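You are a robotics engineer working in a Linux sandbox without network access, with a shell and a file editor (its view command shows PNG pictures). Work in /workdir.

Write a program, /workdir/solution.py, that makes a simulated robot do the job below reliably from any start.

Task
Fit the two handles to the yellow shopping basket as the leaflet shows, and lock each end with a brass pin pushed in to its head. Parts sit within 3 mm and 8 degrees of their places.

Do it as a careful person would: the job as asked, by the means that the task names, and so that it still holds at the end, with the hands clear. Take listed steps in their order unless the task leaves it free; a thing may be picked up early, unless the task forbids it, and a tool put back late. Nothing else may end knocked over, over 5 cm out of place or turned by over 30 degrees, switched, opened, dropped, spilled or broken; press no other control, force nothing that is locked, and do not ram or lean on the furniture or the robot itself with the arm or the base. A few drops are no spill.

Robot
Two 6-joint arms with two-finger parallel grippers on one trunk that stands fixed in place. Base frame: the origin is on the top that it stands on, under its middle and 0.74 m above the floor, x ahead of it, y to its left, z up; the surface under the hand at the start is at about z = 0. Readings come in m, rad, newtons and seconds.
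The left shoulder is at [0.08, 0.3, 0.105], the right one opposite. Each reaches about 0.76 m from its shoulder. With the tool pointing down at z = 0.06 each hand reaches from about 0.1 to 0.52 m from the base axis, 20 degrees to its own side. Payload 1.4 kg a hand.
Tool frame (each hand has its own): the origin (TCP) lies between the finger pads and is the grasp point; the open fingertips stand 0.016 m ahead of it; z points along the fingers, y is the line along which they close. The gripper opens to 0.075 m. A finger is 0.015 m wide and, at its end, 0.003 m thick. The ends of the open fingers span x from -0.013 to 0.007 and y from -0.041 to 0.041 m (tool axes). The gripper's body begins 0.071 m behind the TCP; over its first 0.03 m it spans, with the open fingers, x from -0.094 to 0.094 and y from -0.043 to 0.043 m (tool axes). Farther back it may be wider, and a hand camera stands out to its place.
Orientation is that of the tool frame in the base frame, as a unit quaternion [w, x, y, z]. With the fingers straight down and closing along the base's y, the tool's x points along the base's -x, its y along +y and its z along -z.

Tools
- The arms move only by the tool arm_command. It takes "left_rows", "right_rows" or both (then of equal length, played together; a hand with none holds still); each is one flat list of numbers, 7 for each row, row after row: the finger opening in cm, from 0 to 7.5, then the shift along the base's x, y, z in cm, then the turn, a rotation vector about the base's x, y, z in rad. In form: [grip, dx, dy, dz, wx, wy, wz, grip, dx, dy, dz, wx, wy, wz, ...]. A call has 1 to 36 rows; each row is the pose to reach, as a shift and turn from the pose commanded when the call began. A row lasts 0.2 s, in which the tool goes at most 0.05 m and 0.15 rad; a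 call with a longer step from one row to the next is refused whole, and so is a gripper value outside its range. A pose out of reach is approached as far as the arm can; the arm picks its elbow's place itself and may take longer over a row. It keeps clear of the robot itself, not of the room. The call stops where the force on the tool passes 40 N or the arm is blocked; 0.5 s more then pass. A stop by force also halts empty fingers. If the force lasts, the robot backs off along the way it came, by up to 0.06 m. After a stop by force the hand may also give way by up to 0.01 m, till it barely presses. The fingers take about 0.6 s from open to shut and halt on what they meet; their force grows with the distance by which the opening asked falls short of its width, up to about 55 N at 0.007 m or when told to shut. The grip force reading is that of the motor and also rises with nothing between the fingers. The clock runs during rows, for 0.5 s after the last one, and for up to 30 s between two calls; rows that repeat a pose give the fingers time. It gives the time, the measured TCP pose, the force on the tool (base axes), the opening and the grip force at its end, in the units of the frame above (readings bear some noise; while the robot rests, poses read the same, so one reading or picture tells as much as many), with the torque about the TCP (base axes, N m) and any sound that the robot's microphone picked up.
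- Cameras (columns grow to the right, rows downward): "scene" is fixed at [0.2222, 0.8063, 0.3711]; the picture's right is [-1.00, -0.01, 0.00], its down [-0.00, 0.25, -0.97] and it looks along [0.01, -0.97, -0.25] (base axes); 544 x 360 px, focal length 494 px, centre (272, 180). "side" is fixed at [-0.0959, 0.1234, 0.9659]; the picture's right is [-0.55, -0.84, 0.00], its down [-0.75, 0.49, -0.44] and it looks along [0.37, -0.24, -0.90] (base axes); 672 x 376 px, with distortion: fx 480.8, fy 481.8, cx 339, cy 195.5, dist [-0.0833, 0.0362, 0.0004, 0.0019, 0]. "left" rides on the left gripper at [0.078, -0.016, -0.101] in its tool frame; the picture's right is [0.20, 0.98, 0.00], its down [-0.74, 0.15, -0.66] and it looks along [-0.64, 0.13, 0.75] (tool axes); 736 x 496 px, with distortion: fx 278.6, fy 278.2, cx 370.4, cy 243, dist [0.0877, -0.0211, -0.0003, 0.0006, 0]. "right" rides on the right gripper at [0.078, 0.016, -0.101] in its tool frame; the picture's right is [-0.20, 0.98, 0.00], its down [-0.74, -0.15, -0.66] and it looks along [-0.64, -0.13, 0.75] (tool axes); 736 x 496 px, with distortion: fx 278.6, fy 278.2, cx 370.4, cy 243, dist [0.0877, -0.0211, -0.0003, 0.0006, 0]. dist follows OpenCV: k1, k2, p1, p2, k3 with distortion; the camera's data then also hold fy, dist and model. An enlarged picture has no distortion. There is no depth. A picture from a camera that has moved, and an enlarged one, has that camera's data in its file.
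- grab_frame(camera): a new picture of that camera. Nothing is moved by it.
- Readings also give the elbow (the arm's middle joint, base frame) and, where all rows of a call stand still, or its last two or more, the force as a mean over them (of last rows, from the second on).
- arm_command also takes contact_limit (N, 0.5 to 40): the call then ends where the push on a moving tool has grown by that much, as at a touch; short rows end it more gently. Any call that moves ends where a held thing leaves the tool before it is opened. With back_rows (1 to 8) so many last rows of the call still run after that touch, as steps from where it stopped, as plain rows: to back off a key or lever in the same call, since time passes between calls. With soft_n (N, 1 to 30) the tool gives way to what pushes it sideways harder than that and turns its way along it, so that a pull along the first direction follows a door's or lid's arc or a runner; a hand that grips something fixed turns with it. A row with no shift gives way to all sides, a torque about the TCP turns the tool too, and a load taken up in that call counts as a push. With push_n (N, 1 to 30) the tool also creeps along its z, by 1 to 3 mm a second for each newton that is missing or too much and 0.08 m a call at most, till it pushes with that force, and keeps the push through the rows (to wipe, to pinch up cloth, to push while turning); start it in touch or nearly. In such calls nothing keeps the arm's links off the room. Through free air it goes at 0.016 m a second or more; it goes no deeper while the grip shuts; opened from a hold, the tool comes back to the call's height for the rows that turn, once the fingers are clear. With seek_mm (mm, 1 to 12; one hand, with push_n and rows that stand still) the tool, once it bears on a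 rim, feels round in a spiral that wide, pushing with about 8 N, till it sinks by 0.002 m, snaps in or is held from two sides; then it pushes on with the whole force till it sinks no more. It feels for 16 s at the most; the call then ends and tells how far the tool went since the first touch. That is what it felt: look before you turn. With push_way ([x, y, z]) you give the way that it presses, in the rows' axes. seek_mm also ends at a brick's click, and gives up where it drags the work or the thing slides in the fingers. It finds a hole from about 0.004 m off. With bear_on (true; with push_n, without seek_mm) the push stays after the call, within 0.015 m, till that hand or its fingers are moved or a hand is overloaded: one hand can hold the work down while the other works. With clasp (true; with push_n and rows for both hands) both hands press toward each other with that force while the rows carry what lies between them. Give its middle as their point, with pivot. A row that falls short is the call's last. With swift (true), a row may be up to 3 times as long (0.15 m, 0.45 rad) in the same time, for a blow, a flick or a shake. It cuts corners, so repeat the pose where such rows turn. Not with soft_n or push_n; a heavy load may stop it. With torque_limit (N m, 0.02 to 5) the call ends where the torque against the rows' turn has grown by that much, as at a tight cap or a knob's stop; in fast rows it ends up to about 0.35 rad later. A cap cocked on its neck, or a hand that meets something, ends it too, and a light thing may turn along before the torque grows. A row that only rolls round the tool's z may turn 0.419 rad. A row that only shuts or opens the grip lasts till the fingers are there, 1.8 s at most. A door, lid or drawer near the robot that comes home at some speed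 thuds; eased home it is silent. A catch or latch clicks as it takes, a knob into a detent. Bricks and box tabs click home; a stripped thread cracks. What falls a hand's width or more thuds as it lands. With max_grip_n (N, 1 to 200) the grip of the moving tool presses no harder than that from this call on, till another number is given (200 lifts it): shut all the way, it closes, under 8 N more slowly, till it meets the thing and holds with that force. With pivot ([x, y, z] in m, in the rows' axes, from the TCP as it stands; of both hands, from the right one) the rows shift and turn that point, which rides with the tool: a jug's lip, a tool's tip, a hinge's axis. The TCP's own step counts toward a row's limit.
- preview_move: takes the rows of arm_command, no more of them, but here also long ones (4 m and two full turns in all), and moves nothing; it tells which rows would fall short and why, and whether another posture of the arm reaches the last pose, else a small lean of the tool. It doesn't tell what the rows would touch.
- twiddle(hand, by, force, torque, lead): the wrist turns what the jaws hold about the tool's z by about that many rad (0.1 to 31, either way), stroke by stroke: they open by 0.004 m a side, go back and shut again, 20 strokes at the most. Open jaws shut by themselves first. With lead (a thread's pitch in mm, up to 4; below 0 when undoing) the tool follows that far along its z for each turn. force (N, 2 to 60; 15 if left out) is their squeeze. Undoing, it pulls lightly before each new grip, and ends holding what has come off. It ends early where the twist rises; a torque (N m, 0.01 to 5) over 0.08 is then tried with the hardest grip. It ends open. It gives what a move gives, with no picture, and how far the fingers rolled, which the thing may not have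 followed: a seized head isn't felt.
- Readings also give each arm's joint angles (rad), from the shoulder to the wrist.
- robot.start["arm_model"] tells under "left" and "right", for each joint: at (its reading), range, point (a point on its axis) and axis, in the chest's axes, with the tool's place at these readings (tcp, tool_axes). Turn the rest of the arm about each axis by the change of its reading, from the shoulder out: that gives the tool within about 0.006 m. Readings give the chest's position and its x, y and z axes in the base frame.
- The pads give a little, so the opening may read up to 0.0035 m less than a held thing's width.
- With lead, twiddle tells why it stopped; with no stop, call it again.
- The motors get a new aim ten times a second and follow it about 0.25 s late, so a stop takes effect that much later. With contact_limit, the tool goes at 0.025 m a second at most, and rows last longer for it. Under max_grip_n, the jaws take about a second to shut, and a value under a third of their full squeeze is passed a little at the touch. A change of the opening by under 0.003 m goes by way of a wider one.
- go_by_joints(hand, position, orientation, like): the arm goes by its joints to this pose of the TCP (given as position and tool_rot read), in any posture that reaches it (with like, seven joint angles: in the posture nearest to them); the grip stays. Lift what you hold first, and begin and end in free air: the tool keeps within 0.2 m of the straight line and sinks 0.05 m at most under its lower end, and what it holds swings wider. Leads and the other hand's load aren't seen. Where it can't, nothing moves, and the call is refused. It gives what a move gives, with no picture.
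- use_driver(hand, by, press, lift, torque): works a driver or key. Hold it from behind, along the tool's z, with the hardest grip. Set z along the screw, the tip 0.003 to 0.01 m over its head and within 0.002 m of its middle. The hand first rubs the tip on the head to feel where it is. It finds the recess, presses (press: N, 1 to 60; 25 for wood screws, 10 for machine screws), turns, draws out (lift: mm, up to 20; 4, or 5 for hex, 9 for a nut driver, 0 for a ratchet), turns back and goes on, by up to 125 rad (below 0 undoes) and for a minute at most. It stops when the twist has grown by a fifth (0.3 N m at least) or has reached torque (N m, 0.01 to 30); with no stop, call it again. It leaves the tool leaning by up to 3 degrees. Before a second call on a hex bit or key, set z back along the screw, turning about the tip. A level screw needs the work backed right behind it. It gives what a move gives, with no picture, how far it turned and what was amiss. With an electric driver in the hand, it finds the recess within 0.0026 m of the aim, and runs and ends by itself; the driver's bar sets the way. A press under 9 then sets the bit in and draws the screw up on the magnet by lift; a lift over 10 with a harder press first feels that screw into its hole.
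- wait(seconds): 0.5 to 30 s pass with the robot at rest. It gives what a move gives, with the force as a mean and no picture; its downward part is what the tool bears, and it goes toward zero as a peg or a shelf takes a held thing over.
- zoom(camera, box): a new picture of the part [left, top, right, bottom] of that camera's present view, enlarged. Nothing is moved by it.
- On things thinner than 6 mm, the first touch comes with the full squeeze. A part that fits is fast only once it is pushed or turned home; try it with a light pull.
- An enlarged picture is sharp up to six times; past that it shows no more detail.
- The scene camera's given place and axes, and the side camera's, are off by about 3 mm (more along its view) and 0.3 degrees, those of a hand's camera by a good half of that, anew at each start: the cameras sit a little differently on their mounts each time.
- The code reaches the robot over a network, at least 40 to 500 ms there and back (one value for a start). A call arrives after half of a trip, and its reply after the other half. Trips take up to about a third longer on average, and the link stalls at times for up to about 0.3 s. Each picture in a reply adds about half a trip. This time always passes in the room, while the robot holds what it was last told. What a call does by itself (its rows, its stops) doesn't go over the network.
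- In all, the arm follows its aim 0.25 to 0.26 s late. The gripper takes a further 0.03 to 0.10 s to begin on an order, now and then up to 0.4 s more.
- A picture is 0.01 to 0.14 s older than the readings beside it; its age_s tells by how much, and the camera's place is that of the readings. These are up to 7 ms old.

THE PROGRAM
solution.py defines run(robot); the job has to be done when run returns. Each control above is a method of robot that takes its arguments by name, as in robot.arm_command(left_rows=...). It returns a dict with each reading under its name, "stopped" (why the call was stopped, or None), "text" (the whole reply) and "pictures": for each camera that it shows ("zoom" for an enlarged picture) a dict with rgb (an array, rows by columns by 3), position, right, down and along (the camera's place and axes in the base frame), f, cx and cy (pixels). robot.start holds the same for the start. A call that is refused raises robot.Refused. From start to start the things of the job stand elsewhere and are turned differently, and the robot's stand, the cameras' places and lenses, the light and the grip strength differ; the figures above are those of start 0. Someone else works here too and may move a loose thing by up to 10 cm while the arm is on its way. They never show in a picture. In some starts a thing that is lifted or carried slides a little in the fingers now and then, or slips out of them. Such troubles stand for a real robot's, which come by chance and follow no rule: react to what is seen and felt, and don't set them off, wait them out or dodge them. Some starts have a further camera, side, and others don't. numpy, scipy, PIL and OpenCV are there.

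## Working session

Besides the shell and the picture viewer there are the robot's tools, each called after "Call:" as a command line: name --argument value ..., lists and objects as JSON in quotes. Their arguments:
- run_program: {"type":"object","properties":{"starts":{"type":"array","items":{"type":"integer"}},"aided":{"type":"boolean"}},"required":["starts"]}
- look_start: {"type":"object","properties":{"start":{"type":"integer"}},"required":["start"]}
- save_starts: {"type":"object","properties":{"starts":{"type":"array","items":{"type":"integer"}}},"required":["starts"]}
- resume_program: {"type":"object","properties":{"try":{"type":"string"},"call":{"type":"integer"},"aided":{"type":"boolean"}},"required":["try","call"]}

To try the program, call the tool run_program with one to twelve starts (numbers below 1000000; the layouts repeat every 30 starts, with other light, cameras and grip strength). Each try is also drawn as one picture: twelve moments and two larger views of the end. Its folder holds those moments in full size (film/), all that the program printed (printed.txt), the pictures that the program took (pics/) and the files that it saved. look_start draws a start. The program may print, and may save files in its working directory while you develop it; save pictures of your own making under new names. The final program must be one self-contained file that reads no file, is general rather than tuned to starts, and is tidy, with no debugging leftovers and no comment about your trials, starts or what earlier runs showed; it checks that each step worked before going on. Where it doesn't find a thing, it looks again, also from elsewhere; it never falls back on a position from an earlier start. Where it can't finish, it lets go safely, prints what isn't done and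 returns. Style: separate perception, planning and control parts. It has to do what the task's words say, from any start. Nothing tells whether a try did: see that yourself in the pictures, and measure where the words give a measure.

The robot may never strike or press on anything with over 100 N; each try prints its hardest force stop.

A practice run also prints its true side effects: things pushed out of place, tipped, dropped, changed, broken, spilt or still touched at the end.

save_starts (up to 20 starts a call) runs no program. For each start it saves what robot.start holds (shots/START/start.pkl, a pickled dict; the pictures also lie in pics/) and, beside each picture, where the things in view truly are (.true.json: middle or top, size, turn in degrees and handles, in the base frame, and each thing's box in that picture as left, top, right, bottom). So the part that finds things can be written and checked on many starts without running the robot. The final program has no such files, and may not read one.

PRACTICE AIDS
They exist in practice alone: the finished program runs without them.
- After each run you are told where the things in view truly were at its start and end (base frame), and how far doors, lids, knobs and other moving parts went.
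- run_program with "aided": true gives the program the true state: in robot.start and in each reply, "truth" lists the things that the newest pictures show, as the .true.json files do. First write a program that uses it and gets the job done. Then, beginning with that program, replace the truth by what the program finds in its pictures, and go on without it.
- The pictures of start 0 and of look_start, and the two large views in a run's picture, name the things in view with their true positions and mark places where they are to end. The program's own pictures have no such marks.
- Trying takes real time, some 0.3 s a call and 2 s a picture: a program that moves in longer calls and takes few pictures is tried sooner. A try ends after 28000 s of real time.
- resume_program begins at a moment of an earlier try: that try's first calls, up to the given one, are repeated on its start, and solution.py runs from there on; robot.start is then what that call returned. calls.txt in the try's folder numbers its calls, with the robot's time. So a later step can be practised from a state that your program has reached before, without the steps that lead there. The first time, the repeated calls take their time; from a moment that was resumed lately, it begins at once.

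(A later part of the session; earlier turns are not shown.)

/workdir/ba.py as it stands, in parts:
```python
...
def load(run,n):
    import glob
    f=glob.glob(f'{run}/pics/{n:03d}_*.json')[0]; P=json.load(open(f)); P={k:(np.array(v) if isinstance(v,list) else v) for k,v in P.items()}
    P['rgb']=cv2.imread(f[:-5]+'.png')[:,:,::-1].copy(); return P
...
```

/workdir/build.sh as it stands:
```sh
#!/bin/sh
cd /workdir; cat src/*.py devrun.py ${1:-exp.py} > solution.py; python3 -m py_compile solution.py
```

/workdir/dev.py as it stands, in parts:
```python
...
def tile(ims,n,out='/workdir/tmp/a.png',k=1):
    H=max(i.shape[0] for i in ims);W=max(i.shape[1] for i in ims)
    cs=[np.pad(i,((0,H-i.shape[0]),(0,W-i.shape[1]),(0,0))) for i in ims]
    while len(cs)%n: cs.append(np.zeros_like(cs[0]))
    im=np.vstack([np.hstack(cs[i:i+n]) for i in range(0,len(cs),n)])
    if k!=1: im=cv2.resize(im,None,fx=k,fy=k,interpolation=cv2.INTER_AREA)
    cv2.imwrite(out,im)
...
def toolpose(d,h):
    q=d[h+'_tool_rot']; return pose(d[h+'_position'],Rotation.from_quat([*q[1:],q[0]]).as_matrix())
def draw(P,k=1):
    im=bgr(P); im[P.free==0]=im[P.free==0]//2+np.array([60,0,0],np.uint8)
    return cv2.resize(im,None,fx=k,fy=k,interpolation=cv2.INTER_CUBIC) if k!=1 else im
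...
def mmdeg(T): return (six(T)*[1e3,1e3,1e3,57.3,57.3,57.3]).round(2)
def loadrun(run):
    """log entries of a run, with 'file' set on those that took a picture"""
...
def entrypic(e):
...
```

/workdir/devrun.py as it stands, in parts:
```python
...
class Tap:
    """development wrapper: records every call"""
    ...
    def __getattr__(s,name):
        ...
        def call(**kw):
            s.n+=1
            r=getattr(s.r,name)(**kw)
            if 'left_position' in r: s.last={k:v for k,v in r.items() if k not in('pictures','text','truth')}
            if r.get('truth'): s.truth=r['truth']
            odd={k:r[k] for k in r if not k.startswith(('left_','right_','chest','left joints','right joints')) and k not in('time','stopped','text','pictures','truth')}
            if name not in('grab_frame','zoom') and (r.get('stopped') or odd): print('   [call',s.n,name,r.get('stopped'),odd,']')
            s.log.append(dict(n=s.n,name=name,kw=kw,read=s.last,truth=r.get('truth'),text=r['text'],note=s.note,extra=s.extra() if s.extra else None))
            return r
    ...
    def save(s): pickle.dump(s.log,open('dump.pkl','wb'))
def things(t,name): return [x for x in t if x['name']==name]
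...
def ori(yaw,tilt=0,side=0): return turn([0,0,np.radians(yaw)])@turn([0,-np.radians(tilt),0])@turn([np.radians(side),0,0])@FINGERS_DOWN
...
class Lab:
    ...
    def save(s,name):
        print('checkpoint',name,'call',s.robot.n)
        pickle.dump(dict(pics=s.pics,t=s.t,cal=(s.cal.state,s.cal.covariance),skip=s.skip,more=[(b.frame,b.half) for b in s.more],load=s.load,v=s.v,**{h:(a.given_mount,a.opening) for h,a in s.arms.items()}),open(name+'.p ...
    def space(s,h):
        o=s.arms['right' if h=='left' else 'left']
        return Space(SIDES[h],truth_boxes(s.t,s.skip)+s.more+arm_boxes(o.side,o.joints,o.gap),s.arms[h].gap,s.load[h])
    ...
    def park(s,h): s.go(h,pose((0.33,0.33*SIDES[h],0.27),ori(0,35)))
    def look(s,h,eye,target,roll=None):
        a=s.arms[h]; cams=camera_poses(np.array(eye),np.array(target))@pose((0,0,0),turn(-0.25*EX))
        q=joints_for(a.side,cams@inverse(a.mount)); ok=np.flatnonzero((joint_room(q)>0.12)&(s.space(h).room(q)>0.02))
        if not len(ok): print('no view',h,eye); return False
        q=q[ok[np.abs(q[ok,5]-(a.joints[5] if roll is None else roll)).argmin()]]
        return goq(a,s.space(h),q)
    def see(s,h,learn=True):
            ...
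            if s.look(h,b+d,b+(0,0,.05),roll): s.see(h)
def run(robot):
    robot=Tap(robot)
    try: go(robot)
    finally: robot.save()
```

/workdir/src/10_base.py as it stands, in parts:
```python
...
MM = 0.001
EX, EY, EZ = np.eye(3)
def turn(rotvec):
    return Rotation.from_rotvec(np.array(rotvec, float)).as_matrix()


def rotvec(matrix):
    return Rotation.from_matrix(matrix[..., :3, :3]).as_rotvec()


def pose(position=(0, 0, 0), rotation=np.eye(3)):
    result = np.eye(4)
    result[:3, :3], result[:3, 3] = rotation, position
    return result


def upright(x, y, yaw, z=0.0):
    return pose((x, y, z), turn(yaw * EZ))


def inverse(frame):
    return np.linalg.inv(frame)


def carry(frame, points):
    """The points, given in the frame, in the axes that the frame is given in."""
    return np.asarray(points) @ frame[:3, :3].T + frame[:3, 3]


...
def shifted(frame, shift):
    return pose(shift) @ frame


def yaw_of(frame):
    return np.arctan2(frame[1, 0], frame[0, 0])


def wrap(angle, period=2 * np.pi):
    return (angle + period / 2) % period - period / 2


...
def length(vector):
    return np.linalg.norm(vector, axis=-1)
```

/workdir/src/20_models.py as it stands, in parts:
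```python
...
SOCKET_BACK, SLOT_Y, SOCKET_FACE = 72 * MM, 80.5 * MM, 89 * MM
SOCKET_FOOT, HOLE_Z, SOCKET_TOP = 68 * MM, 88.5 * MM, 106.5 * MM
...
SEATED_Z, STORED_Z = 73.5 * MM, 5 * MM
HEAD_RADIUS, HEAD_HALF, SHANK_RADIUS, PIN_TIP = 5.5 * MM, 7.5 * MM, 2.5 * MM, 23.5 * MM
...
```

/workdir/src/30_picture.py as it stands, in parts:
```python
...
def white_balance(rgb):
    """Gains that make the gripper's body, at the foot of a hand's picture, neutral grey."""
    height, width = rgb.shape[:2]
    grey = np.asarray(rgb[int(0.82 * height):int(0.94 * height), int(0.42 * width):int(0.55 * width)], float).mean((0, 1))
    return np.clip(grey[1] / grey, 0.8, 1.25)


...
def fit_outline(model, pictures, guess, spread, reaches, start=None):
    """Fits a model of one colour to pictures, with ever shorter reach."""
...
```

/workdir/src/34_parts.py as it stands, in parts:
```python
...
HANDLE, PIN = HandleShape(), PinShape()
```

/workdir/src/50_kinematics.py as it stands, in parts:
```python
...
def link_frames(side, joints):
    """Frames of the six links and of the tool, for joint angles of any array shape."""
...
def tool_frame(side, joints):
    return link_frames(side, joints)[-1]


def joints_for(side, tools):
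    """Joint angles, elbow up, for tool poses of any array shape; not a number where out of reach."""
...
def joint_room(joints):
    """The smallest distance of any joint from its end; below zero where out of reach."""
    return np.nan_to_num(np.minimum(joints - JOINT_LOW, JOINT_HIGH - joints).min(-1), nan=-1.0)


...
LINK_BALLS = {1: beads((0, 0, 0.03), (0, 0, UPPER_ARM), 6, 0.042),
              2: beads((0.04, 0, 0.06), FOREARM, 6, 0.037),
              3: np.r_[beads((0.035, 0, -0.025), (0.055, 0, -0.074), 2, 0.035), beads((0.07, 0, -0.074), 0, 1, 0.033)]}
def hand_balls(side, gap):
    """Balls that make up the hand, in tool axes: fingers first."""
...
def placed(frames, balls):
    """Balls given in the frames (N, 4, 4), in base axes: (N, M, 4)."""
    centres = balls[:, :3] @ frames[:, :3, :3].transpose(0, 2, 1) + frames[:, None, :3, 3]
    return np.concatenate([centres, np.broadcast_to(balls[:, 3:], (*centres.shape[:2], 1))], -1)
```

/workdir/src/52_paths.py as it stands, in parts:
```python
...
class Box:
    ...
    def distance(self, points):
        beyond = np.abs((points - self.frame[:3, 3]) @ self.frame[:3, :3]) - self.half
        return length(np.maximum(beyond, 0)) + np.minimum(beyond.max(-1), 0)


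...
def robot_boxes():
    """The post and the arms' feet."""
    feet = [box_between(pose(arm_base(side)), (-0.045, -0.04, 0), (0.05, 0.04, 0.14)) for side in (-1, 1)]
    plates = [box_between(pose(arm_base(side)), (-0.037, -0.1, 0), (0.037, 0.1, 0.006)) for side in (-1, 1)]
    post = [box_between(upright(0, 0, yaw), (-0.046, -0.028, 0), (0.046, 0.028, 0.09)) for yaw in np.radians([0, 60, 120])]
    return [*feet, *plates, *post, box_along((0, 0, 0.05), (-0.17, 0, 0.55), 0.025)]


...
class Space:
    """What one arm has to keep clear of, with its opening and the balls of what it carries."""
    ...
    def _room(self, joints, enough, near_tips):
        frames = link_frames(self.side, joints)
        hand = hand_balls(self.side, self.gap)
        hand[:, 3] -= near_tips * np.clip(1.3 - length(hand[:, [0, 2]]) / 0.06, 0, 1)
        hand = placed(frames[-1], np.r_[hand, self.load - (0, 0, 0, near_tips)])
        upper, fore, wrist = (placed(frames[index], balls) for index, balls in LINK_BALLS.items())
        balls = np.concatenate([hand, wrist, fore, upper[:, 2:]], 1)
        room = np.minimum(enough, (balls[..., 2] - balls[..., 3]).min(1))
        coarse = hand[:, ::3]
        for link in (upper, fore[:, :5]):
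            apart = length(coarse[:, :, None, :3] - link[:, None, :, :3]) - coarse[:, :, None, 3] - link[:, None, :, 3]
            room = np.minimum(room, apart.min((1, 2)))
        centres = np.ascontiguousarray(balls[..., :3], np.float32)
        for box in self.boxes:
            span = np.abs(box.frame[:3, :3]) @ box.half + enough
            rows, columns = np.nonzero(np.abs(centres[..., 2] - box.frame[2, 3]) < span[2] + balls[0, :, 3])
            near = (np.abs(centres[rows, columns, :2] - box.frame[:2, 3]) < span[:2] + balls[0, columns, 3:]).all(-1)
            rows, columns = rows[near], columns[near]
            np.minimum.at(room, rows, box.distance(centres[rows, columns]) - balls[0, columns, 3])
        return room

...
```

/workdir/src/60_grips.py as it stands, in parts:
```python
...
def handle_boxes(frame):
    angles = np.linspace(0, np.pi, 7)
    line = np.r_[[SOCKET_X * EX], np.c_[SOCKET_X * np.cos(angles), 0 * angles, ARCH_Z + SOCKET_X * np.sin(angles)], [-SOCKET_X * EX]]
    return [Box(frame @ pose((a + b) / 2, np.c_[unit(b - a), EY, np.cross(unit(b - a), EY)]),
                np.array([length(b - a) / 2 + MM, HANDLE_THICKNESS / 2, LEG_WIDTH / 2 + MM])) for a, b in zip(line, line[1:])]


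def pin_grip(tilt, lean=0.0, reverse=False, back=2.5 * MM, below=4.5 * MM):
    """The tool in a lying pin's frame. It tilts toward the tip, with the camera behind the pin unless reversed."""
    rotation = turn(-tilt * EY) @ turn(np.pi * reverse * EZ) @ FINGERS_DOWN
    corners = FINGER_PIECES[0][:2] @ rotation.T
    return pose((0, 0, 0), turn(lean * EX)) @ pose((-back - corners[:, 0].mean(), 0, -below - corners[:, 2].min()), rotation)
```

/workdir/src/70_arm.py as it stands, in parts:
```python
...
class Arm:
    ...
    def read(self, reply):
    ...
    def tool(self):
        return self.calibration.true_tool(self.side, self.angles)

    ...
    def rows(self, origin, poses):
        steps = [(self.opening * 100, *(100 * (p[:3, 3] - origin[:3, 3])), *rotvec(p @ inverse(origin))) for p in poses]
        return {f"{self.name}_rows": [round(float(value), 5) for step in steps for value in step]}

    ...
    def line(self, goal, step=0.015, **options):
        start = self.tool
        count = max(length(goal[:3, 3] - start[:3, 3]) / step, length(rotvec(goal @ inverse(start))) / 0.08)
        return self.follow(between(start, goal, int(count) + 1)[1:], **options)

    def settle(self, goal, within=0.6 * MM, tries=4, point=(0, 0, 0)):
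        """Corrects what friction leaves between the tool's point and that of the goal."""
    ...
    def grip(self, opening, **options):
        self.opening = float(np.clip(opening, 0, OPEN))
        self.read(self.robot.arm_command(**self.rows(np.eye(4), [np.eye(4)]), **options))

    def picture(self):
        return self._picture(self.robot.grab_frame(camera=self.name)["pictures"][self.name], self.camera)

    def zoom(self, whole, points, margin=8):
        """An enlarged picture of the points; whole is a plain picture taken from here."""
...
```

```bash
cd /workdir; python3 - <<'E'
s=open('devrun.py').read()
s=s.replace('''def run(robot):
    robot=Tap(robot)
    try: go(robot)
    finally: robot.save()
''','''import threading,os,time as _time,sys,traceback
LIMIT=600
def run(robot):
    robot=Tap(robot); t0=_time.time(); me=threading.get_ident()
    def bark():
        print('WATCHDOG'); print(''.join(traceback.format_stack(sys._current_frames()[me]))); sys.stdout.flush()
        try: robot.save()
        finally: os._exit(3)
    dog=threading.Timer(LIMIT,bark); dog.daemon=True; dog.start()
    try: go(robot)
    finally: dog.cancel(); robot.save(); print('real %.0f s'%(_time.time()-t0),'cpu %.0f'%_time.process_time(),'calls',robot.n,'sim',robot.last['time'],'began',_time.strftime('%H:%M:%S',_time.gmtime(t0)))
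''')
open('devrun.py','w').write(s)
E
cat > exp.py <<'E'
LIMIT=200
def go(robot):
    L=Lab(robot); a=L.arms['left']; L.park('right'); L.go('left',pose((.27,.16,.22),ori(-20,30)))
    rng=np.random.default_rng(int(abs(robot.start['left_position'][2])*1e4)); S=Space(1.0,robot_boxes(),0.025); out=[]
    a.grip(.025)
    def room(q):
        return np.array(S.room(q,0.06))
    q0=a.angles.copy(); t0=_time.time()
    for n in range(20000):
        if len(out)>=90 or _time.time()-t0>100: break
        kind=len(out)%3
        p=[(rng.uniform(.03,.2),rng.uniform(-.1,.2),rng.uniform(.02,.06)),(rng.uniform(.05,.25),rng.uniform(.12,.42),rng.uniform(.02,.12)),(rng.uniform(0,.25),rng.uniform(-.1,.4),rng.uniform(.1,.35))][kind]
        T=pose(p,ori(rng.uniform(-180,180),rng.uniform(-35,50),rng.uniform(-25,25))); q=joints_for(1.0,T)
        if joint_room(q)<.05 or not -.03<room(q)[0]<-.002: continue
        if length(rotvec(T@inverse(a.reading)))>2.3: continue
        way=np.linspace(q0,q,200); r=room(way); i=np.argmax(r<.035); j=np.argmax(r<-.002)
        if i<5: continue
        idx=np.r_[np.linspace(0,i,7)[1:-1],np.linspace(i,j,28)].astype(int)
        rep=robot.preview_move(**a.rows(a.reading,tool_frame(1.0,way[idx])))
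        out.append(dict(q=way[idx],room=r[idx],text=rep['text']))
        if len(out)<3: print(rep['text'],r[idx].round(3))
    pickle.dump(out,open('self.pkl','wb')); print(len(out))
E
./build.sh
```

```text
(no output)
```

Call:
run_program --starts '[4,5,6]' --aided true

```text
start 4: the program ran to its end; ended at 22 s after 93 calls; force stops 0; side effects: none; picture: runs/014_start4/film.png
truly, at the start (base frame, m): shopping basket middle [0.29, 0.06, 0.055], turned -90.0 degrees; basket handle middle [0.232, 0.252, 0.065], turned -105.0 degrees; brass pin middle [0.179, 0.183, 0.006], turned 66.0 degrees; brass pin middle [0.356, 0.186, 0.006], turned -8.0 degrees; basket handle middle [0.191, -0.13, 0.065], turned -96.0 degrees; brass pin middle [0.1, 0.061, 0.006], turned 173.0 degrees; brass pin middle [0.328, -0.09, 0.006], turned 86.0 degrees; wing nut middle [0.325, 0.395, 0.01], turned -20.0 degrees; strap guide middle [0.265, 0.37, 0.017], turned -90.0 degrees; handle holder middle [0.238, 0.276, 0.012], turned -105.0 degrees; brass spacer middle [0.265, 0.425, 0.011], turned -90.0 degrees; wing nut middle [0.325, 0.47, 0.01], turned -70.0 degrees; roller middle [0.2, 0.385, 0.011], turned -90.0 degrees; brass spacer middle [0.265, 0.475, 0.011], turned -90.0 degrees; leaflet middle [0.517, 0.057, 0.133], turned -91.0 degrees; roller middle [0.2, 0.455, 0.011], turned -90.0 degrees
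truly, at the end (base frame, m): shopping basket middle [0.29, 0.06, 0.055], turned -90.0 degrees; basket handle middle [0.232, 0.252, 0.065], turned -105.0 degrees; brass pin middle [0.179, 0.183, 0.006], turned 66.0 degrees; brass pin middle [0.356, 0.186, 0.006], turned -8.0 degrees; basket handle middle [0.191, -0.13, 0.065], turned -96.0 degrees; brass pin middle [0.1, 0.061, 0.006], turned 173.0 degrees; brass pin middle [0.328, -0.09, 0.006], turned 86.0 degrees; handle holder middle [0.238, 0.276, 0.012], turned -105.0 degrees; strap guide middle [0.265, 0.37, 0.017], turned -90.0 degrees; leaflet middle [0.517, 0.057, 0.133], turned -91.0 degrees; roller middle [0.2, 0.385, 0.011], turned -90.0 degrees; wing nut middle [0.325, 0.395, 0.01], turned -20.0 degrees; brass spacer middle [0.265, 0.425, 0.011], turned -90.0 degrees; handle holder middle [0.188, -0.155, 0.012], turned -96.0 degrees; roller middle [0.2, 0.455, 0.011], turned -90.0 degrees; brass spacer middle [0.265, 0.475, 0.011], turned -90.0 degrees
ove None {'every row is in reach': ''} ]
   [call 77 preview_move None {'every row is in reach': ''} ]
   [call 78 preview_move None {'every row is in reach': ''} ]
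   [call 79 preview_move None {'every row is in reach': ''} ]
   [call 80 preview_move None {'left hand would fall short': "row 31, 32, 33 (row 31: the arm would meet the robot's body; short by 0.006 m and 0.035 rad; no clear posture reaches the last pose from here; it does with the tool turned by [0.017, 0.262, 0.017] rad about the base axes)"} ]
   [call 81 preview_move None {'every row is in reach': ''} ]
   [call 82 preview_move None {'every row is in reach': ''} ]
   [call 83 preview_move None {'left hand would fall short': "row 27, 28, 29, 30, 31, 32, 33 (row 27: the arm would meet the robot's body; short by 0.003 m and 0.0 rad; no clear posture reaches the last pose from here; it does with the tool turned by [-0.157, 0.157, -0.122] rad about the base axes)"} ]
   [call 84 preview_move None {'every row is in reach': ''} ]
   [call 85 preview_move None {'every row is in reach': ''} ]
   [call 86 preview_move None {'left hand would fall short': "row 32, 33 (row 32: the arm would meet the robot's body; short by 0.009 m and 0.035 rad; no clear posture reaches the last pose from here; it does with the tool turned by [-0.209, -0.035, -0.157] rad about the base axes)"} ]
   [call 87 preview_move None {'every row is in reach': ''} ]
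   [call 88 preview_move None {'every row is in reach': ''} ]
   [call 89 preview_move None {'left hand would fall short': "row 32, 33 (row 32: the arm would meet the robot's body; short by 0.004 m and 0.0 rad; no clear posture reaches the last pose from here; it does with the tool turned by [-0.035, 0.244, -0.105] rad about the base axes)"} ]
   [call 90 preview_move None {'left hand would fall short': "row 33 (row 33: the arm would meet the robot's body; short by 0.01 m and 0.07 rad; no clear posture reaches the last pose from here; it does with the tool turned by [0.087, 0.157, -0.192] rad about the base axes)"} ]
   [call 91 preview_move None {'left hand would fall short': "row 32, 33 (row 32: the arm would meet the robot's body; short by 0.003 m and 0.0 rad; no clear posture reaches the last pose from here; it does with the tool turned by [-0.227, 0.07, -0.087] rad about the base axes)"} ]
   [call 92 preview_move None {'every row is in reach': ''} ]
   [call 93 preview_move None {'every row is in reach': ''} ]
90
real 56 s cpu 11 calls 93 sim 5.5 began 02:23:55

start 5: the program ran to its end; ended at 27 s after 93 calls; force stops 0; side effects: none; picture: runs/014_start5/film.png
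truly, at the start (base frame, m): shopping basket middle [0.28, 0.047, 0.055], turned -91.0 degrees; basket handle middle [0.389, 0.271, 0.065], turned -65.0 degrees; brass pin middle [0.165, 0.214, 0.006], turned -149.0 degrees; brass pin middle [0.284, 0.174, 0.006], turned -81.0 degrees; basket handle middle [0.253, -0.091, 0.065], turned -86.0 degrees; brass pin middle [0.11, -0.143, 0.006], turned 73.0 degrees; brass pin middle [0.404, -0.136, 0.006], turned 37.0 degrees; handle holder middle [0.378, 0.294, 0.012], turned -65.0 degrees; wing nut middle [0.325, 0.395, 0.01], turned -20.0 degrees; strap guide middle [0.265, 0.37, 0.017], turned -90.0 degrees; brass spacer middle [0.265, 0.425, 0.011], turned -90.0 degrees; wing nut middle [0.325, 0.47, 0.01], turned -70.0 degrees; roller middle [0.2, 0.385, 0.011], turned -90.0 degrees; handle holder middle [0.254, -0.116, 0.012], turned -86.0 degrees; roller middle [0.2, 0.455, 0.011], turned -90.0 degrees; leaflet middle [0.586, 0.006, 0.133], turned -88.0 degrees
truly, at the end (base frame, m): shopping basket middle [0.28, 0.047, 0.055], turned -91.0 degrees; basket handle middle [0.389, 0.271, 0.065], turned -65.0 degrees; brass pin middle [0.165, 0.214, 0.006], turned -149.0 degrees; brass pin middle [0.284, 0.174, 0.006], turned -81.0 degrees; basket handle middle [0.253, -0.091, 0.065], turned -86.0 degrees; brass pin middle [0.11, -0.143, 0.006], turned 73.0 degrees; brass pin middle [0.404, -0.136, 0.006], turned 37.0 degrees; handle holder middle [0.378, 0.294, 0.012], turned -65.0 degrees; strap guide middle [0.265, 0.37, 0.017], turned -90.0 degrees; roller middle [0.2, 0.385, 0.011], turned -90.0 degrees; wing nut middle [0.325, 0.395, 0.01], turned -20.0 degrees; brass spacer middle [0.265, 0.425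, 0.011], turned -90.0 degrees; handle holder middle [0.254, -0.116, 0.012], turned -86.0 degrees; roller middle [0.2, 0.455, 0.011], turned -90.0 degrees; wing nut middle [0.325, 0.47, 0.01], turned -70.0 degrees; leaflet middle [0.586, 0.006, 0.133], turned -88.0 degrees
} ]
   [call 76 preview_move None {'every row is in reach': ''} ]
   [call 77 preview_move None {'left hand would fall short': "row 33 (row 33: the arm would meet the robot's body; short by 0.007 m and 0.035 rad; no clear posture reaches the last pose from here; it does with the tool turned by [-0.227, 0.087, -0.105] rad about the base axes)"} ]
   [call 78 preview_move None {'left hand would fall short': "row 31, 32, 33 (row 31: the arm would meet the robot's body; short by 0.004 m and 0.0 rad; no clear posture reaches the last pose from here; it does with the tool turned by [-0.262, 0.052, -0.052] rad about the base axes)"} ]
   [call 79 preview_move None {'every row is in reach': ''} ]
   [call 80 preview_move None {'left hand would fall short': "row 33 (row 33: the arm would meet the robot's body; short by 0.007 m and 0.052 rad; no clear posture reaches the last pose from here; it does with the tool turned by [0.07, 0.244, -0.035] rad about the base axes)"} ]
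   [call 81 preview_move None {'every row is in reach': ''} ]
   [call 82 preview_move None {'every row is in reach': ''} ]
   [call 83 preview_move None {'left hand would fall short': "row 33 (row 33: the arm would meet the robot's body; short by 0.006 m and 0.017 rad; no clear posture reaches the last pose from here; it does with the tool turned by [-0.244, -0.087, 0.0] rad about the base axes)"} ]
   [call 84 preview_move None {'every row is in reach': ''} ]
   [call 85 preview_move None {'every row is in reach': ''} ]
   [call 86 preview_move None {'left hand would fall short': "row 32, 33 (row 32: the arm would meet the robot's body; short by 0.005 m and 0.035 rad; no clear posture reaches the last pose from here; it does with the tool turned by [-0.105, 0.244, 0.017] rad about the base axes)"} ]
   [call 87 preview_move None {'every row is in reach': ''} ]
   [call 88 preview_move None {'every row is in reach': ''} ]
   [call 89 preview_move None {'every row is in reach': ''} ]
   [call 90 preview_move None {'left hand would fall short': "row 32, 33 (row 32: the arm would meet the robot's body; short by 0.006 m and 0.035 rad; no clear posture reaches the last pose from here; it does with the tool turned by [-0.07, 0.244, -0.087] rad about the base axes)"} ]
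   [call 91 preview_move None {'every row is in reach': ''} ]
   [call 92 preview_move None {'every row is in reach': ''} ]
   [call 93 preview_move None {'every row is in reach': ''} ]
90
real 57 s cpu 11 calls 93 sim 5.7 began 02:23:54

start 6: the program ran to its end; ended at 21 s after 93 calls; force stops 0; side effects: none; picture: runs/014_start6/film.png
truly, at the start (base frame, m): shopping basket middle [0.29, 0.01, 0.055], turned -90.0 degrees; basket handle middle [0.268, 0.2, 0.065], turned -102.0 degrees; brass pin middle [0.197, 0.119, 0.006], turned -87.0 degrees; brass pin middle [0.389, 0.116, 0.006], turned 97.0 degrees; basket handle middle [0.235, -0.171, 0.065], turned -106.0 degrees; brass pin middle [0.095, 0.016, 0.006], turned 46.0 degrees; brass pin middle [0.354, -0.111, 0.006], turned -80.0 degrees; wing nut middle [0.325, 0.345, 0.01], turned -20.0 degrees; strap guide middle [0.265, 0.32, 0.017], turned -90.0 degrees; handle holder middle [0.273, 0.224, 0.012], turned -102.0 degrees; wing nut middle [0.325, 0.42, 0.01], turned -70.0 degrees; handle holder middle [0.228, -0.195, 0.012], turned -106.0 degrees; roller middle [0.2, 0.335, 0.011], turned -90.0 degrees; leaflet middle [0.573, 0.094, 0.133], turned -97.0 degrees; cover plate middle [0.376, 0.61, 0.017], turned -90.0 degrees; plate rest middle [0.375, 0.61, 0.007], turned -90.0 degrees
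truly, at the end (base frame, m): shopping basket middle [0.29, 0.01, 0.055], turned -90.0 degrees; basket handle middle [0.268, 0.2, 0.065], turned -102.0 degrees; brass pin middle [0.197, 0.119, 0.006], turned -87.0 degrees; brass pin middle [0.389, 0.116, 0.006], turned 97.0 degrees; basket handle middle [0.235, -0.171, 0.065], turned -106.0 degrees; brass pin middle [0.095, 0.016, 0.006], turned 46.0 degrees; brass pin middle [0.354, -0.111, 0.006], turned -80.0 degrees; handle holder middle [0.273, 0.224, 0.012], turned -102.0 degrees; roller middle [0.2, 0.335, 0.011], turned -90.0 degrees; wing nut middle [0.325, 0.345, 0.01], turned -20.0 degrees; handle holder middle [0.228, -0.195, 0.012], turned -106.0 degrees; leaflet middle [0.573, 0.094, 0.133], turned -97.0 degrees; wing nut middle [0.325, 0.42, 0.01], turned -70.0 degrees
om here; it does with the tool turned by [-0.07, 0.244, -0.035] rad about the base axes)"} ]
   [call 81 preview_move None {'left hand would fall short': "row 32, 33 (row 32: the arm would meet the robot's body; short by 0.003 m and 0.0 rad; no clear posture reaches the last pose from here; it does with the tool turned by [-0.244, 0.017, -0.07] rad about the base axes)"} ]
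   [call 82 preview_move None {'every row is in reach': ''} ]
   [call 83 preview_move None {'left hand would fall short': "row 33 (row 33: the arm would meet the robot's body; short by 0.006 m and 0.07 rad; no clear posture reaches the last pose from here; it does with the tool turned by [-0.122, 0.192, -0.122] rad about the base axes)"} ]
   [call 84 preview_move None {'left hand would fall short': "row 33 (row 33: the arm would meet the robot's body; short by 0.005 m and 0.017 rad; no clear posture reaches the last pose from here; it does with the tool turned by [-0.314, 0.314, -0.279] rad about the base axes)"} ]
   [call 85 preview_move None {'every row is in reach': ''} ]
   [call 86 preview_move None {'left hand would fall short': "row 33 (row 33: the arm would meet the robot's body; short by 0.008 m and 0.017 rad; no clear posture reaches the last pose from here; it does with the tool turned by [0.087, 0.227, -0.087] rad about the base axes)"} ]
   [call 87 preview_move None {'left hand would fall short': "row 33 (row 33: the arm would meet the robot's body; short by 0.008 m and 0.035 rad; no clear posture reaches the last pose from here; it does with the tool turned by [-0.244, 0.017, -0.07] rad about the base axes)"} ]
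   [call 88 preview_move None {'every row is in reach': ''} ]
   [call 89 preview_move None {'left hand would fall short': "row 31, 32, 33 (row 31: the arm would meet the robot's body; short by 0.005 m and 0.035 rad; no clear posture reaches the last pose from here; it does with the tool turned by [0.175, 0.175, -0.087] rad about the base axes)"} ]
   [call 90 preview_move None {'left hand would fall short': "row 31, 32, 33 (row 31: the arm would meet the robot's body; short by 0.004 m and 0.0 rad; no clear posture reaches the last pose from here; it does with the tool turned by [-0.175, 0.14, -0.14] rad about the base axes)"} ]
   [call 91 preview_move None {'every row is in reach': ''} ]
   [call 92 preview_move None {'every row is in reach': ''} ]
   [call 93 preview_move None {'every row is in reach': ''} ]
90
real 53 s cpu 12 calls 93 sim 5.5 began 02:23:55
```

```bash
cd /workdir; sed -i "s/if name not in('grab_frame','zoom') and/if name not in('grab_frame','zoom','preview_move') and/" devrun.py; cat > t.py <<'E'
from dev import *
import re
D=sum([pickle.load(open(f,'rb')) for f in glob.glob('runs/014*/self.pkl')],[])
B=robot_boxes()
def parts(q):
    fr=link_frames(1.,q[None]); hb=hand_balls(1.,.025); hand=placed(fr[-1],hb)[0]
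    up,fo,wr=(placed(fr[i],b)[0] for i,b in LINK_BALLS.items())
    out={}
    allb=np.r_[hand,wr]; names=[tuple((hb[i,:3]*1e3).round().astype(int).tolist()) for i in range(len(hand))]+['wrist']*len(wr)
    for nm,bs in (('foot',B[:2]),('plate',B[2:4]),('post',B[4:7]),('pole',B[7:])):
        d=np.min([b.distance(allb[:,:3])-allb[:,3] for b in bs],0); out[nm]=(d.min(),names[d.argmin()],allb[d.argmin(),:3])
    for nm,l in(('upper',up),('fore',fo[:5])):
        d=(length(hand[:,None,:3]-l[None,:,:3])-hand[:,None,3]-l[None,:,3]).min(1); out[nm]=(d.min(),names[d.argmin()],hand[d.argmin(),:3])
    return out
R=[]
for d in D:
    m=re.search(r'row (\d+): the arm would meet',d['text'])
    q=d['q'][int(m.group(1))-1] if m else d['q'][-1]
    p=parts(q); k=min(p,key=lambda k:p[k][0]); R.append((k,bool(m),round(p[k][0]*1e3,1),p[k][1],p[k][2].round(3)))
for k in('foot','plate','post','pole','upper','fore'):
    print(k,'refused',sum(r[0]==k and r[1] for r in R),'free',sum(r[0]==k and not r[1] for r in R))
    for r in sorted([r for r in R if r[0]==k and r[1]],key=lambda r:-r[2])[:14]: print('   ',r[2:])
E
python3 t.py
```

```text
foot refused 30 free 30
    (np.float64(9.7), (86, -18, -110), array([0.096, 0.231, 0.125]))
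    (np.float64(7.6), (86, -18, -110), array([0.073, 0.233, 0.135]))
    (np.float64(7.3), (8, 45, -61), array([0.066, 0.253, 0.122]))
    (np.float64(7.1), (86, -18, -110), array([0.136, 0.277, 0.122]))
    (np.float64(6.7), (86, -18, -110), array([0.136, 0.312, 0.123]))
    (np.float64(5.3), (86, -18, -110), array([0.059, 0.236, 0.138]))
    (np.float64(5.2), (8, 45, -61), array([0.115, 0.282, 0.125]))
    (np.float64(4.4), (8, -45, -61), array([0.114, 0.307, 0.121]))
    (np.float64(3.8), (-94, -45, -92), array([0.114, 0.281, 0.136]))
    (np.float64(3.4), (8, -45, -92), array([0.113, 0.311, 0.141]))
    (np.float64(3.2), (6, 16, 16), array([0.113, 0.266, 0.054]))
    (np.float64(2.3), (8, 18, -92), array([0.112, 0.263, 0.13 ]))
    (np.float64(2.0), (6, 38, -46), array([0.112, 0.311, 0.133]))
    (np.float64(1.6), (86, -18, -110), array([0.131, 0.308, 0.136]))
plate refused 0 free 0
post refused 4 free 55
    (np.float64(4.5), (6, -16, 16), array([ 0.05 , -0.01 ,  0.032]))
    (np.float64(2.2), (-52, -30, -29), array([ 0.044, -0.03 ,  0.086]))
    (np.float64(-0.2), (6, -16, 16), array([0.046, 0.017, 0.046]))
    (np.float64(-2.8), (6, -16, 16), array([0.043, 0.021, 0.032]))
pole refused 30 free 47
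    (np.float64(4.0), (6, -16, 16), array([ 0.011, -0.002,  0.108]))
    (np.float64(3.3), (86, -18, -110), array([ 0.017, -0.007,  0.147]))
    (np.float64(3.2), (86, -18, -110), array([ 0.018, -0.   ,  0.145]))
    (np.float64(2.7), (6, -16, 16), array([ 0.008, -0.008,  0.112]))
    (np.float64(2.1), (86, -18, -110), array([0.026, 0.013, 0.117]))
    (np.float64(1.7), (86, -18, -110), array([-0.012,  0.007,  0.227]))
    (np.float64(1.7), (86, -18, -110), array([-0.011,  0.004,  0.224]))
    (np.float64(1.5), (86, -18, -110), array([ 0.008, -0.004,  0.168]))
    (np.float64(0.9), (86, -18, -110), array([-0.058, -0.005,  0.359]))
    (np.float64(0.8), (86, -18, -110), array([-0.003,  0.013,  0.197]))
    (np.float64(0.7), (6, 16, 16), array([0.002, 0.009, 0.124]))
    (np.float64(0.7), (86, -18, -110), array([ 0.021, -0.005,  0.127]))
    (np.float64(0.3), (86, -18, -110), array([-0.029,  0.043,  0.239]))
    (np.float64(0.2), (86, -18, -110), array([0.023, 0.003, 0.12 ]))
upper refused 62 free 3
    (np.float64(5.1), (86, -18, -110), array([0.022, 0.326, 0.168]))
    (np.float64(1.6), (8, -45, -61), array([0.114, 0.293, 0.13 ]))
    (np.float64(1.5), (86, -18, -110), array([0.091, 0.328, 0.171]))
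    (np.float64(1.2), (86, -18, -110), array([0.087, 0.238, 0.136]))
    (np.float64(0.8), (86, -18, -110), array([0.098, 0.249, 0.158]))
    (np.float64(-1.4), (86, -18, -110), array([0.121, 0.336, 0.167]))
    (np.float64(-1.7), (86, -18, -110), array([0.049, 0.267, 0.175]))
    (np.float64(-2.2), (86, -18, -110), array([0.102, 0.244, 0.158]))
    (np.float64(-2.3), (86, -18, -110), array([0.075, 0.248, 0.152]))
    (np.float64(-2.5), (86, -18, -110), array([0.091, 0.289, 0.177]))
    (np.float64(-2.6), (86, -18, -110), array([0.086, 0.255, 0.167]))
    (np.float64(-2.7), (86, -18, -110), array([0.095, 0.307, 0.176]))
    (np.float64(-3.5), (86, -18, -110), array([0.068, 0.342, 0.161]))
    (np.float64(-4.0), (86, -18, -110), array([0.094, 0.317, 0.166]))
fore refused 5 free 4
    (np.float64(12.7), (-44, 0, -185), array([0.106, 0.205, 0.224]))
    (np.float64(10.0), (-44, 0, -185), array([0.056, 0.146, 0.251]))
    (np.float64(7.2), (-44, 0, -185), array([0.161, 0.138, 0.225]))
    (np.float64(4.4), (-44, 0, -185), array([0.211, 0.202, 0.237]))
    (np.float64(4.1), (-44, 0, -185), array([0.161, 0.377, 0.284]))
```

```bash
cd /workdir; python3 - <<'E'
s=open('src/52_paths.py').read()
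s=s.replace("(-0.045, -0.04, 0), (0.05, 0.04, 0.14))","(-0.045, -0.047, 0), (0.057, 0.047, 0.148))")
s=s.replace("room = np.minimum(room, apart.min((1, 2)))","room = np.minimum(room, apart.min((1, 2)) - 4 * MM)")
open('src/52_paths.py','w').write(s)
E
cat > exp.py <<'E'
LIMIT=700
def go(robot):
    L=Lab(robot,'/workdir/runs/011_start4/in.pkl'); a=L.arms['left']; r=L.arms['right']
    a.balance=white_balance(L.pics['left']['rgb']); r.balance=white_balance(L.pics['right']['rgb'])
    def flat(B): return B@upright(0,0,np.pi) if abs(wrap(yaw_of(B)))>2 else B
    def pins(): return [(x['centre'],x['yaw'],x['tilt']) for x in things(robot.truth,'brass pin')]
    L.load['left']=np.zeros((0,4)); L.more+=handle_boxes(upright(.29,.1405,0,SEATED_Z))
    L.park('right')
    x=min(things(L.t,'brass pin'),key=lambda x:np.hypot(x['centre'][0]-.179,x['centre'][1]-.183)); L.skip.append(x)
    F=upright(*x['centre'][:2],np.radians(x['yaw']+90),.0055)@pose((-.008,0,0))
    a.grip(.025)
    L.look('left',(.16,.16,.33),(.26,.06,.05)); L.see('left')
    box=np.array(list(itertools.product((-.014,.030),(-.014,.014),(-.01,.01))))
    S=L.space('left')
    def best(F,opts):
        Gs=np.array([pin_grip(np.radians(t),np.radians(l),rv) for t,l,rv in opts]); T=F@Gs
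        rm=np.minimum(Space(1.,S.boxes,.025).room(joints_for(1.,shifted(T,(0,0,.004))),.02,.012),S.room(joints_for(1.,shifted(T,(0,0,.03))),.02))
        print(list(zip(opts,rm.round(3)))); return Gs[rm.argmax()]
    def pick(F,G):
        L.go('left',shifted(F@G,(0,0,.028)),.01); a.settle(shifted(F@G,(0,0,.028)),1.5*MM)
        robot.note='pregrasp'; P=a.picture(); Z=a.zoom(P,carry(F,box))
        f=fit_outline(PIN,[Z],F,np.array([.004,.004,.001,.01,.01,.1]),np.array([6,4,3,2,1,.6])*MM); print('pin %.2f'%f.likeness,f.edges,mmdeg(f.frame),mmdeg(F),pins())
        F=f.frame
        a.line(F@G,step=.006); a.settle(F@G); print(a.force,mmdeg(a.tool)); robot.note='down'; P=a.picture(); a.zoom(P,carry(F,box))
        a.grip(0); print('gap',a.gap,a.force); t=a.tool
        a.line(shifted(a.tool,(0,0,.03)),step=.008); robot.note='lifted'; P=a.picture(); g=a.tool@inverse(G); Z=a.zoom(P,carry(g,box))
        f=fit_outline(PIN,[Z],g,np.array([.003,.002,.003,.01,.1,.03]),np.array([4,3,2,1,.6])*MM); print('held %.2f'%f.likeness,f.edges,mmdeg(inverse(g)@f.frame),mmdeg(f.frame@pose((.008,0,0))),pins())
        return inverse(a.tool)@f.frame,t
    G=best(F,[(t,0,True) for t in(0,-15,15,-30)])
    inhand,t=pick(F,G)
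    GA=pin_grip(np.radians(40))
    C=np.array([upright(x,y,yaw,.0055) for x in np.arange(.08,.46,.02) for y in np.arange(0.1,.4,.02) for yaw in np.radians(np.arange(-150,151,15))])
    q1=joints_for(1.,shifted(C@GA,(0,0,.004))); q2=joints_for(1.,shifted(C@G,(0,0,.004))); ok=np.flatnonzero((joint_room(q1)>.15)&(joint_room(q2)>.15))
    rm=np.minimum(S.room(q1[ok],.018,.012),S.room(q2[ok],.018,.012)); cost=length(C[ok,:2,3]-F[:2,3])*.01-rm
    F=C[ok[cost.argmin()]]; print('stage',mmdeg(F),rm[cost.argmin()],len(ok),(rm>.012).sum())
    L.go('left',shifted(F@G,(0,0,.03)),.01); a.line(shifted(F@G,(0,0,.001)),step=.006); a.settle(shifted(F@G,(0,0,.001))); print(a.force)
    a.grip(.025); a.line(shifted(a.tool,(0,0,.03)),step=.008); a.picture(); print(pins())
    inhand,t=pick(F,GA); L.v['pin']=inhand
    B=flat(L.cal.basket)
    T=B@upright(-.05,SOCKET_FACE+PIN_TIP+.012,-np.pi/2,HOLE_Z)@pose((0,0,0),turn(np.radians(22)*EX))@inverse(inhand)
    L.go('left',T,.01); a.settle(T); robot.note='hover'; P,f=L.see('left'); a.zoom(P,carry(a.tool@inhand,box*1.5))
    print(mmdeg(inverse(B)@a.tool@inhand@pose((.008,0,0))),pins())
    L.save('hover')
E
./build.sh
```

```text
(no output)
```

Call:
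resume_program --try "011_start4" --call 91 --aided true

```text
start 4: the program ran to its end; ended at 163 s after 52 calls; force stops 0; side effects: shop pin is still touched; picture: runs/015_start4/film.png
truly, at the start (base frame, m): shopping basket middle [0.29, 0.06, 0.055], turned -90.0 degrees; basket handle middle [0.232, 0.252, 0.065], turned -105.0 degrees; brass pin middle [0.179, 0.183, 0.006], turned 66.0 degrees; brass pin middle [0.356, 0.186, 0.006], turned -8.0 degrees; basket handle middle [0.191, -0.13, 0.065], turned -96.0 degrees; brass pin middle [0.1, 0.061, 0.006], turned 173.0 degrees; brass pin middle [0.328, -0.09, 0.006], turned 86.0 degrees; wing nut middle [0.325, 0.395, 0.01], turned -20.0 degrees; strap guide middle [0.265, 0.37, 0.017], turned -90.0 degrees; handle holder middle [0.238, 0.276, 0.012], turned -105.0 degrees; brass spacer middle [0.265, 0.425, 0.011], turned -90.0 degrees; wing nut middle [0.325, 0.47, 0.01], turned -70.0 degrees; roller middle [0.2, 0.385, 0.011], turned -90.0 degrees; brass spacer middle [0.265, 0.475, 0.011], turned -90.0 degrees; leaflet middle [0.517, 0.057, 0.133], turned -91.0 degrees; roller middle [0.2, 0.455, 0.011], turned -90.0 degrees
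truly, at the end (base frame, m): shopping basket middle [0.291, 0.056, 0.055], turned -89.0 degrees; basket handle middle [0.289, 0.137, 0.133], turned -89.0 degrees; brass pin middle [0.242, 0.176, 0.09], turned -178.0 degrees; brass pin middle [0.356, 0.186, 0.006], turned -8.0 degrees; basket handle middle [0.191, -0.13, 0.065], turned -96.0 degrees; brass pin middle [0.1, 0.061, 0.006], turned 173.0 degrees; brass pin middle [0.328, -0.09, 0.006], turned 86.0 degrees; handle holder middle [0.238, 0.276, 0.012], turned -105.0 degrees; strap guide middle [0.265, 0.37, 0.017], turned -90.0 degrees; roller middle [0.2, 0.385, 0.011], turned -90.0 degrees; wing nut middle [0.325, 0.395, 0.01], turned -20.0 degrees; brass spacer middle [0.265, 0.425, 0.011], turned -90.0 degrees; roller middle [0.2, 0.455, 0.011], turned -90.0 degrees; brass spacer middle [0.265, 0.475, 0.011], turned -90.0 degrees; wing nut middle [0.325, 0.47, 0.01], turned -70.0 degrees; leaflet middle [0.517, 0.057, 0.133], turned -91.0 degrees
0.006], 173.0, 90), ([0.328, -0.09, 0.006], 86.0, 90)]
   [call 9 arm_command None {'left hand out of reach, approached as far as the arm can': "row 5 (row 5: the arm would meet the robot's body; short by 0.004 m and 0.0 rad)"} ]
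   [call 10 arm_command None {'left hand out of reach, approached as far as the arm can': "row 1 (row 1: the arm would meet the robot's body; short by 0.007 m and 0.0 rad)"} ]
   [call 11 arm_command None {'left hand out of reach, approached as far as the arm can': "row 1 (row 1: the arm would meet the robot's body; short by 0.007 m and 0.0 rad)"} ]
   [call 12 arm_command None {'left hand out of reach, approached as far as the arm can': "row 1 (row 1: the arm would meet the robot's body; short by 0.008 m and 0.0 rad)"} ]
   [call 13 arm_command None {'left hand out of reach, approached as far as the arm can': "row 1 (row 1: the arm would meet the robot's body; short by 0.007 m and 0.0 rad)"} ]
[0.3 0.4 1.5] [181.6 178.7  22.   31.1 147.1  -8.7]
gap 0.0082 [ 0.3 -0.3  0.7]
held 0.40 8 [-0.2 -0.   0.6  0.   0.8  0.1] [178.1 183.4  37.6  -0.9   0.1 156.4] [([0.176, 0.184, 0.034], 65.0, 90), ([0.356, 0.186, 0.006], -8.0, 90), ([0.1, 0.061, 0.006], 173.0, 90), ([0.328, -0.09, 0.006], 86.0, 90)]
stage [360.  320.    5.5   0.    0.   90. ] 0.016999999999999956 153 7
go left [ 0.23  0.22  1.9   1.16 -0.51 -1.83] room [0.03]
[1.1 1.  6.2]
[([0.361, 0.331, 0.006], -2.0, 90), ([0.356, 0.186, 0.006], -8.0, 90), ([0.1, 0.061, 0.006], 173.0, 90), ([0.328, -0.09, 0.006], 86.0, 90)]
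go left [-0.22  0.24  1.92  1.15  0.68  1.85] room [0.0144]
pin 0.51 40 [354.2 325.4   4.5  -0.    0.   90.6] [360.  320.    5.5   0.    0.   90. ] [([0.361, 0.331, 0.006], -2.0, 90), ([0.356, 0.186, 0.006], -8.0, 90), ([0.1, 0.061, 0.006], 173.0, 90), ([0.328, -0.09, 0.006], 86.0, 90)]
[-1.6  0.7  0.3] [ 353.6  313.4   15.1 -104.4  103.7   38.1]
gap 0.0092 [-1.6  1.1 -0.1]
held 0.00 0 [ 0. -0.  0. -0.  0. -0.] [354.8 334.   33.4   0.3  -0.3  90.5] [([0.362, 0.332, 0.034], 5.0, 88), ([0.356, 0.186, 0.006], -8.0, 90), ([0.1, 0.061, 0.006], 173.0, 90), ([0.328, -0.09, 0.006], 86.0, 90)]
go left [-0.25 -0.81  2.54  0.85 -0.58 -1.29] room [0.006]
see left like 1.00 131 True chi 27.0 [291.9  57.8  -0.8   0.   -0.5   1.8]
[-48.3 115.9  89.2  17.7 -17.6 -89.2] [([0.242, 0.176, 0.09], -178.0, 89), ([0.356, 0.186, 0.006], -8.0, 90), ([0.1, 0.061, 0.006], 173.0, 90), ([0.328, -0.09, 0.006], 86.0, 90)]
checkpoint hover call 52
real 112 s cpu 7 calls 52 sim 162.5 began 02:29:14
```

```bash
cd /workdir; cat runs/015_start4/printed.txt | cut -c1-400 | head -12; tail -3 runs/015_start4/calls.txt; cat > t.py <<'E'
from dev import *
L=loadrun(15); ims=[]
for e in L:
    if 'file' in e:
        P=entrypic(e); im=draw(P); cv2.putText(im,f"{e['n']} {e['note']}",(5,25),0,.8,(0,0,255),2); ims.append(im)
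tile(ims,4,k=.65)
for e in L[7:11]: print(e['n'],e['name'],joints_for(1.,toolpose(e['read'],'left')),e['read']['left_position'],Space(1.,robot_boxes(),.025).room(joints_for(1.,toolpose(e['read'],'left')),.05,.02))
E
python3 t.py
```

```text
go right [-0.14 -0.25  1.51  1.27  0.08  0.12] room [0.03]
see left like 0.98 307 True chi 1.8 [289.8  60.7  -0.4  -0.   -0.1   0.3]
[((0, 0, True), np.float64(-0.024)), ((-15, 0, True), np.float64(-0.006)), ((15, 0, True), np.float64(-0.033)), ((-30, 0, True), np.float64(-0.002))]
go left [-0.89 -0.73  2.64  0.76  0.23  0.42] room [0.003]
pin 0.93 84 [185.3 178.3   2.8   0.2  -0.1 156.4] [186.3 179.7   5.5   0.    0.  156. ] [([0.179, 0.183, 0.006], 66.0, 90), ([0.356, 0.186, 0.006], -8.0, 90), ([0.1, 0.061, 0.006], 173.0, 90), ([0.328, -0.09, 0.006], 86.0, 90)]
   [call 9 arm_command None {'left hand out of reach, approached as far as the arm can': "row 5 (row 5: the arm would meet the robot's body; short by 0.004 m and 0.0 rad)"} ]
   [call 10 arm_command None {'left hand out of reach, approached as far as the arm can': "row 1 (row 1: the arm would meet the robot's body; short by 0.007 m and 0.0 rad)"} ]
   [call 11 arm_command None {'left hand out of reach, approached as far as the arm can': "row 1 (row 1: the arm would meet the robot's body; short by 0.007 m and 0.0 rad)"} ]
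   [call 12 arm_command None {'left hand out of reach, approached as far as the arm can': "row 1 (row 1: the arm would meet the robot's body; short by 0.008 m and 0.0 rad)"} ]
   [call 13 arm_command None {'left hand out of reach, approached as far as the arm can': "row 1 (row 1: the arm would meet the robot's body; short by 0.007 m and 0.0 rad)"} ]
[0.3 0.4 1.5] [181.6 178.7  22.   31.1 147.1  -8.7]
gap 0.0082 [ 0.3 -0.3  0.7]
141 162.5 s arm_command
142 162.6 s grab_frame
143 162.8 s zoom
8 zoom [-0.9072 -0.7232  2.6226  0.7548  0.2674  0.4619] [0.1868, 0.1784, 0.0506] [0.0077]
9 arm_command [-0.927  -0.693   2.7046  0.6384  0.279   0.4797] [0.1873, 0.1741, 0.0284] [0.0101]
10 arm_command [-0.9266 -0.6935  2.7048  0.6386  0.2788  0.4793] [0.1873, 0.1742, 0.0284] [0.01]
11 arm_command [-0.9266 -0.6935  2.7048  0.6386  0.2788  0.4793] [0.1873, 0.1742, 0.0284] [0.01]
```

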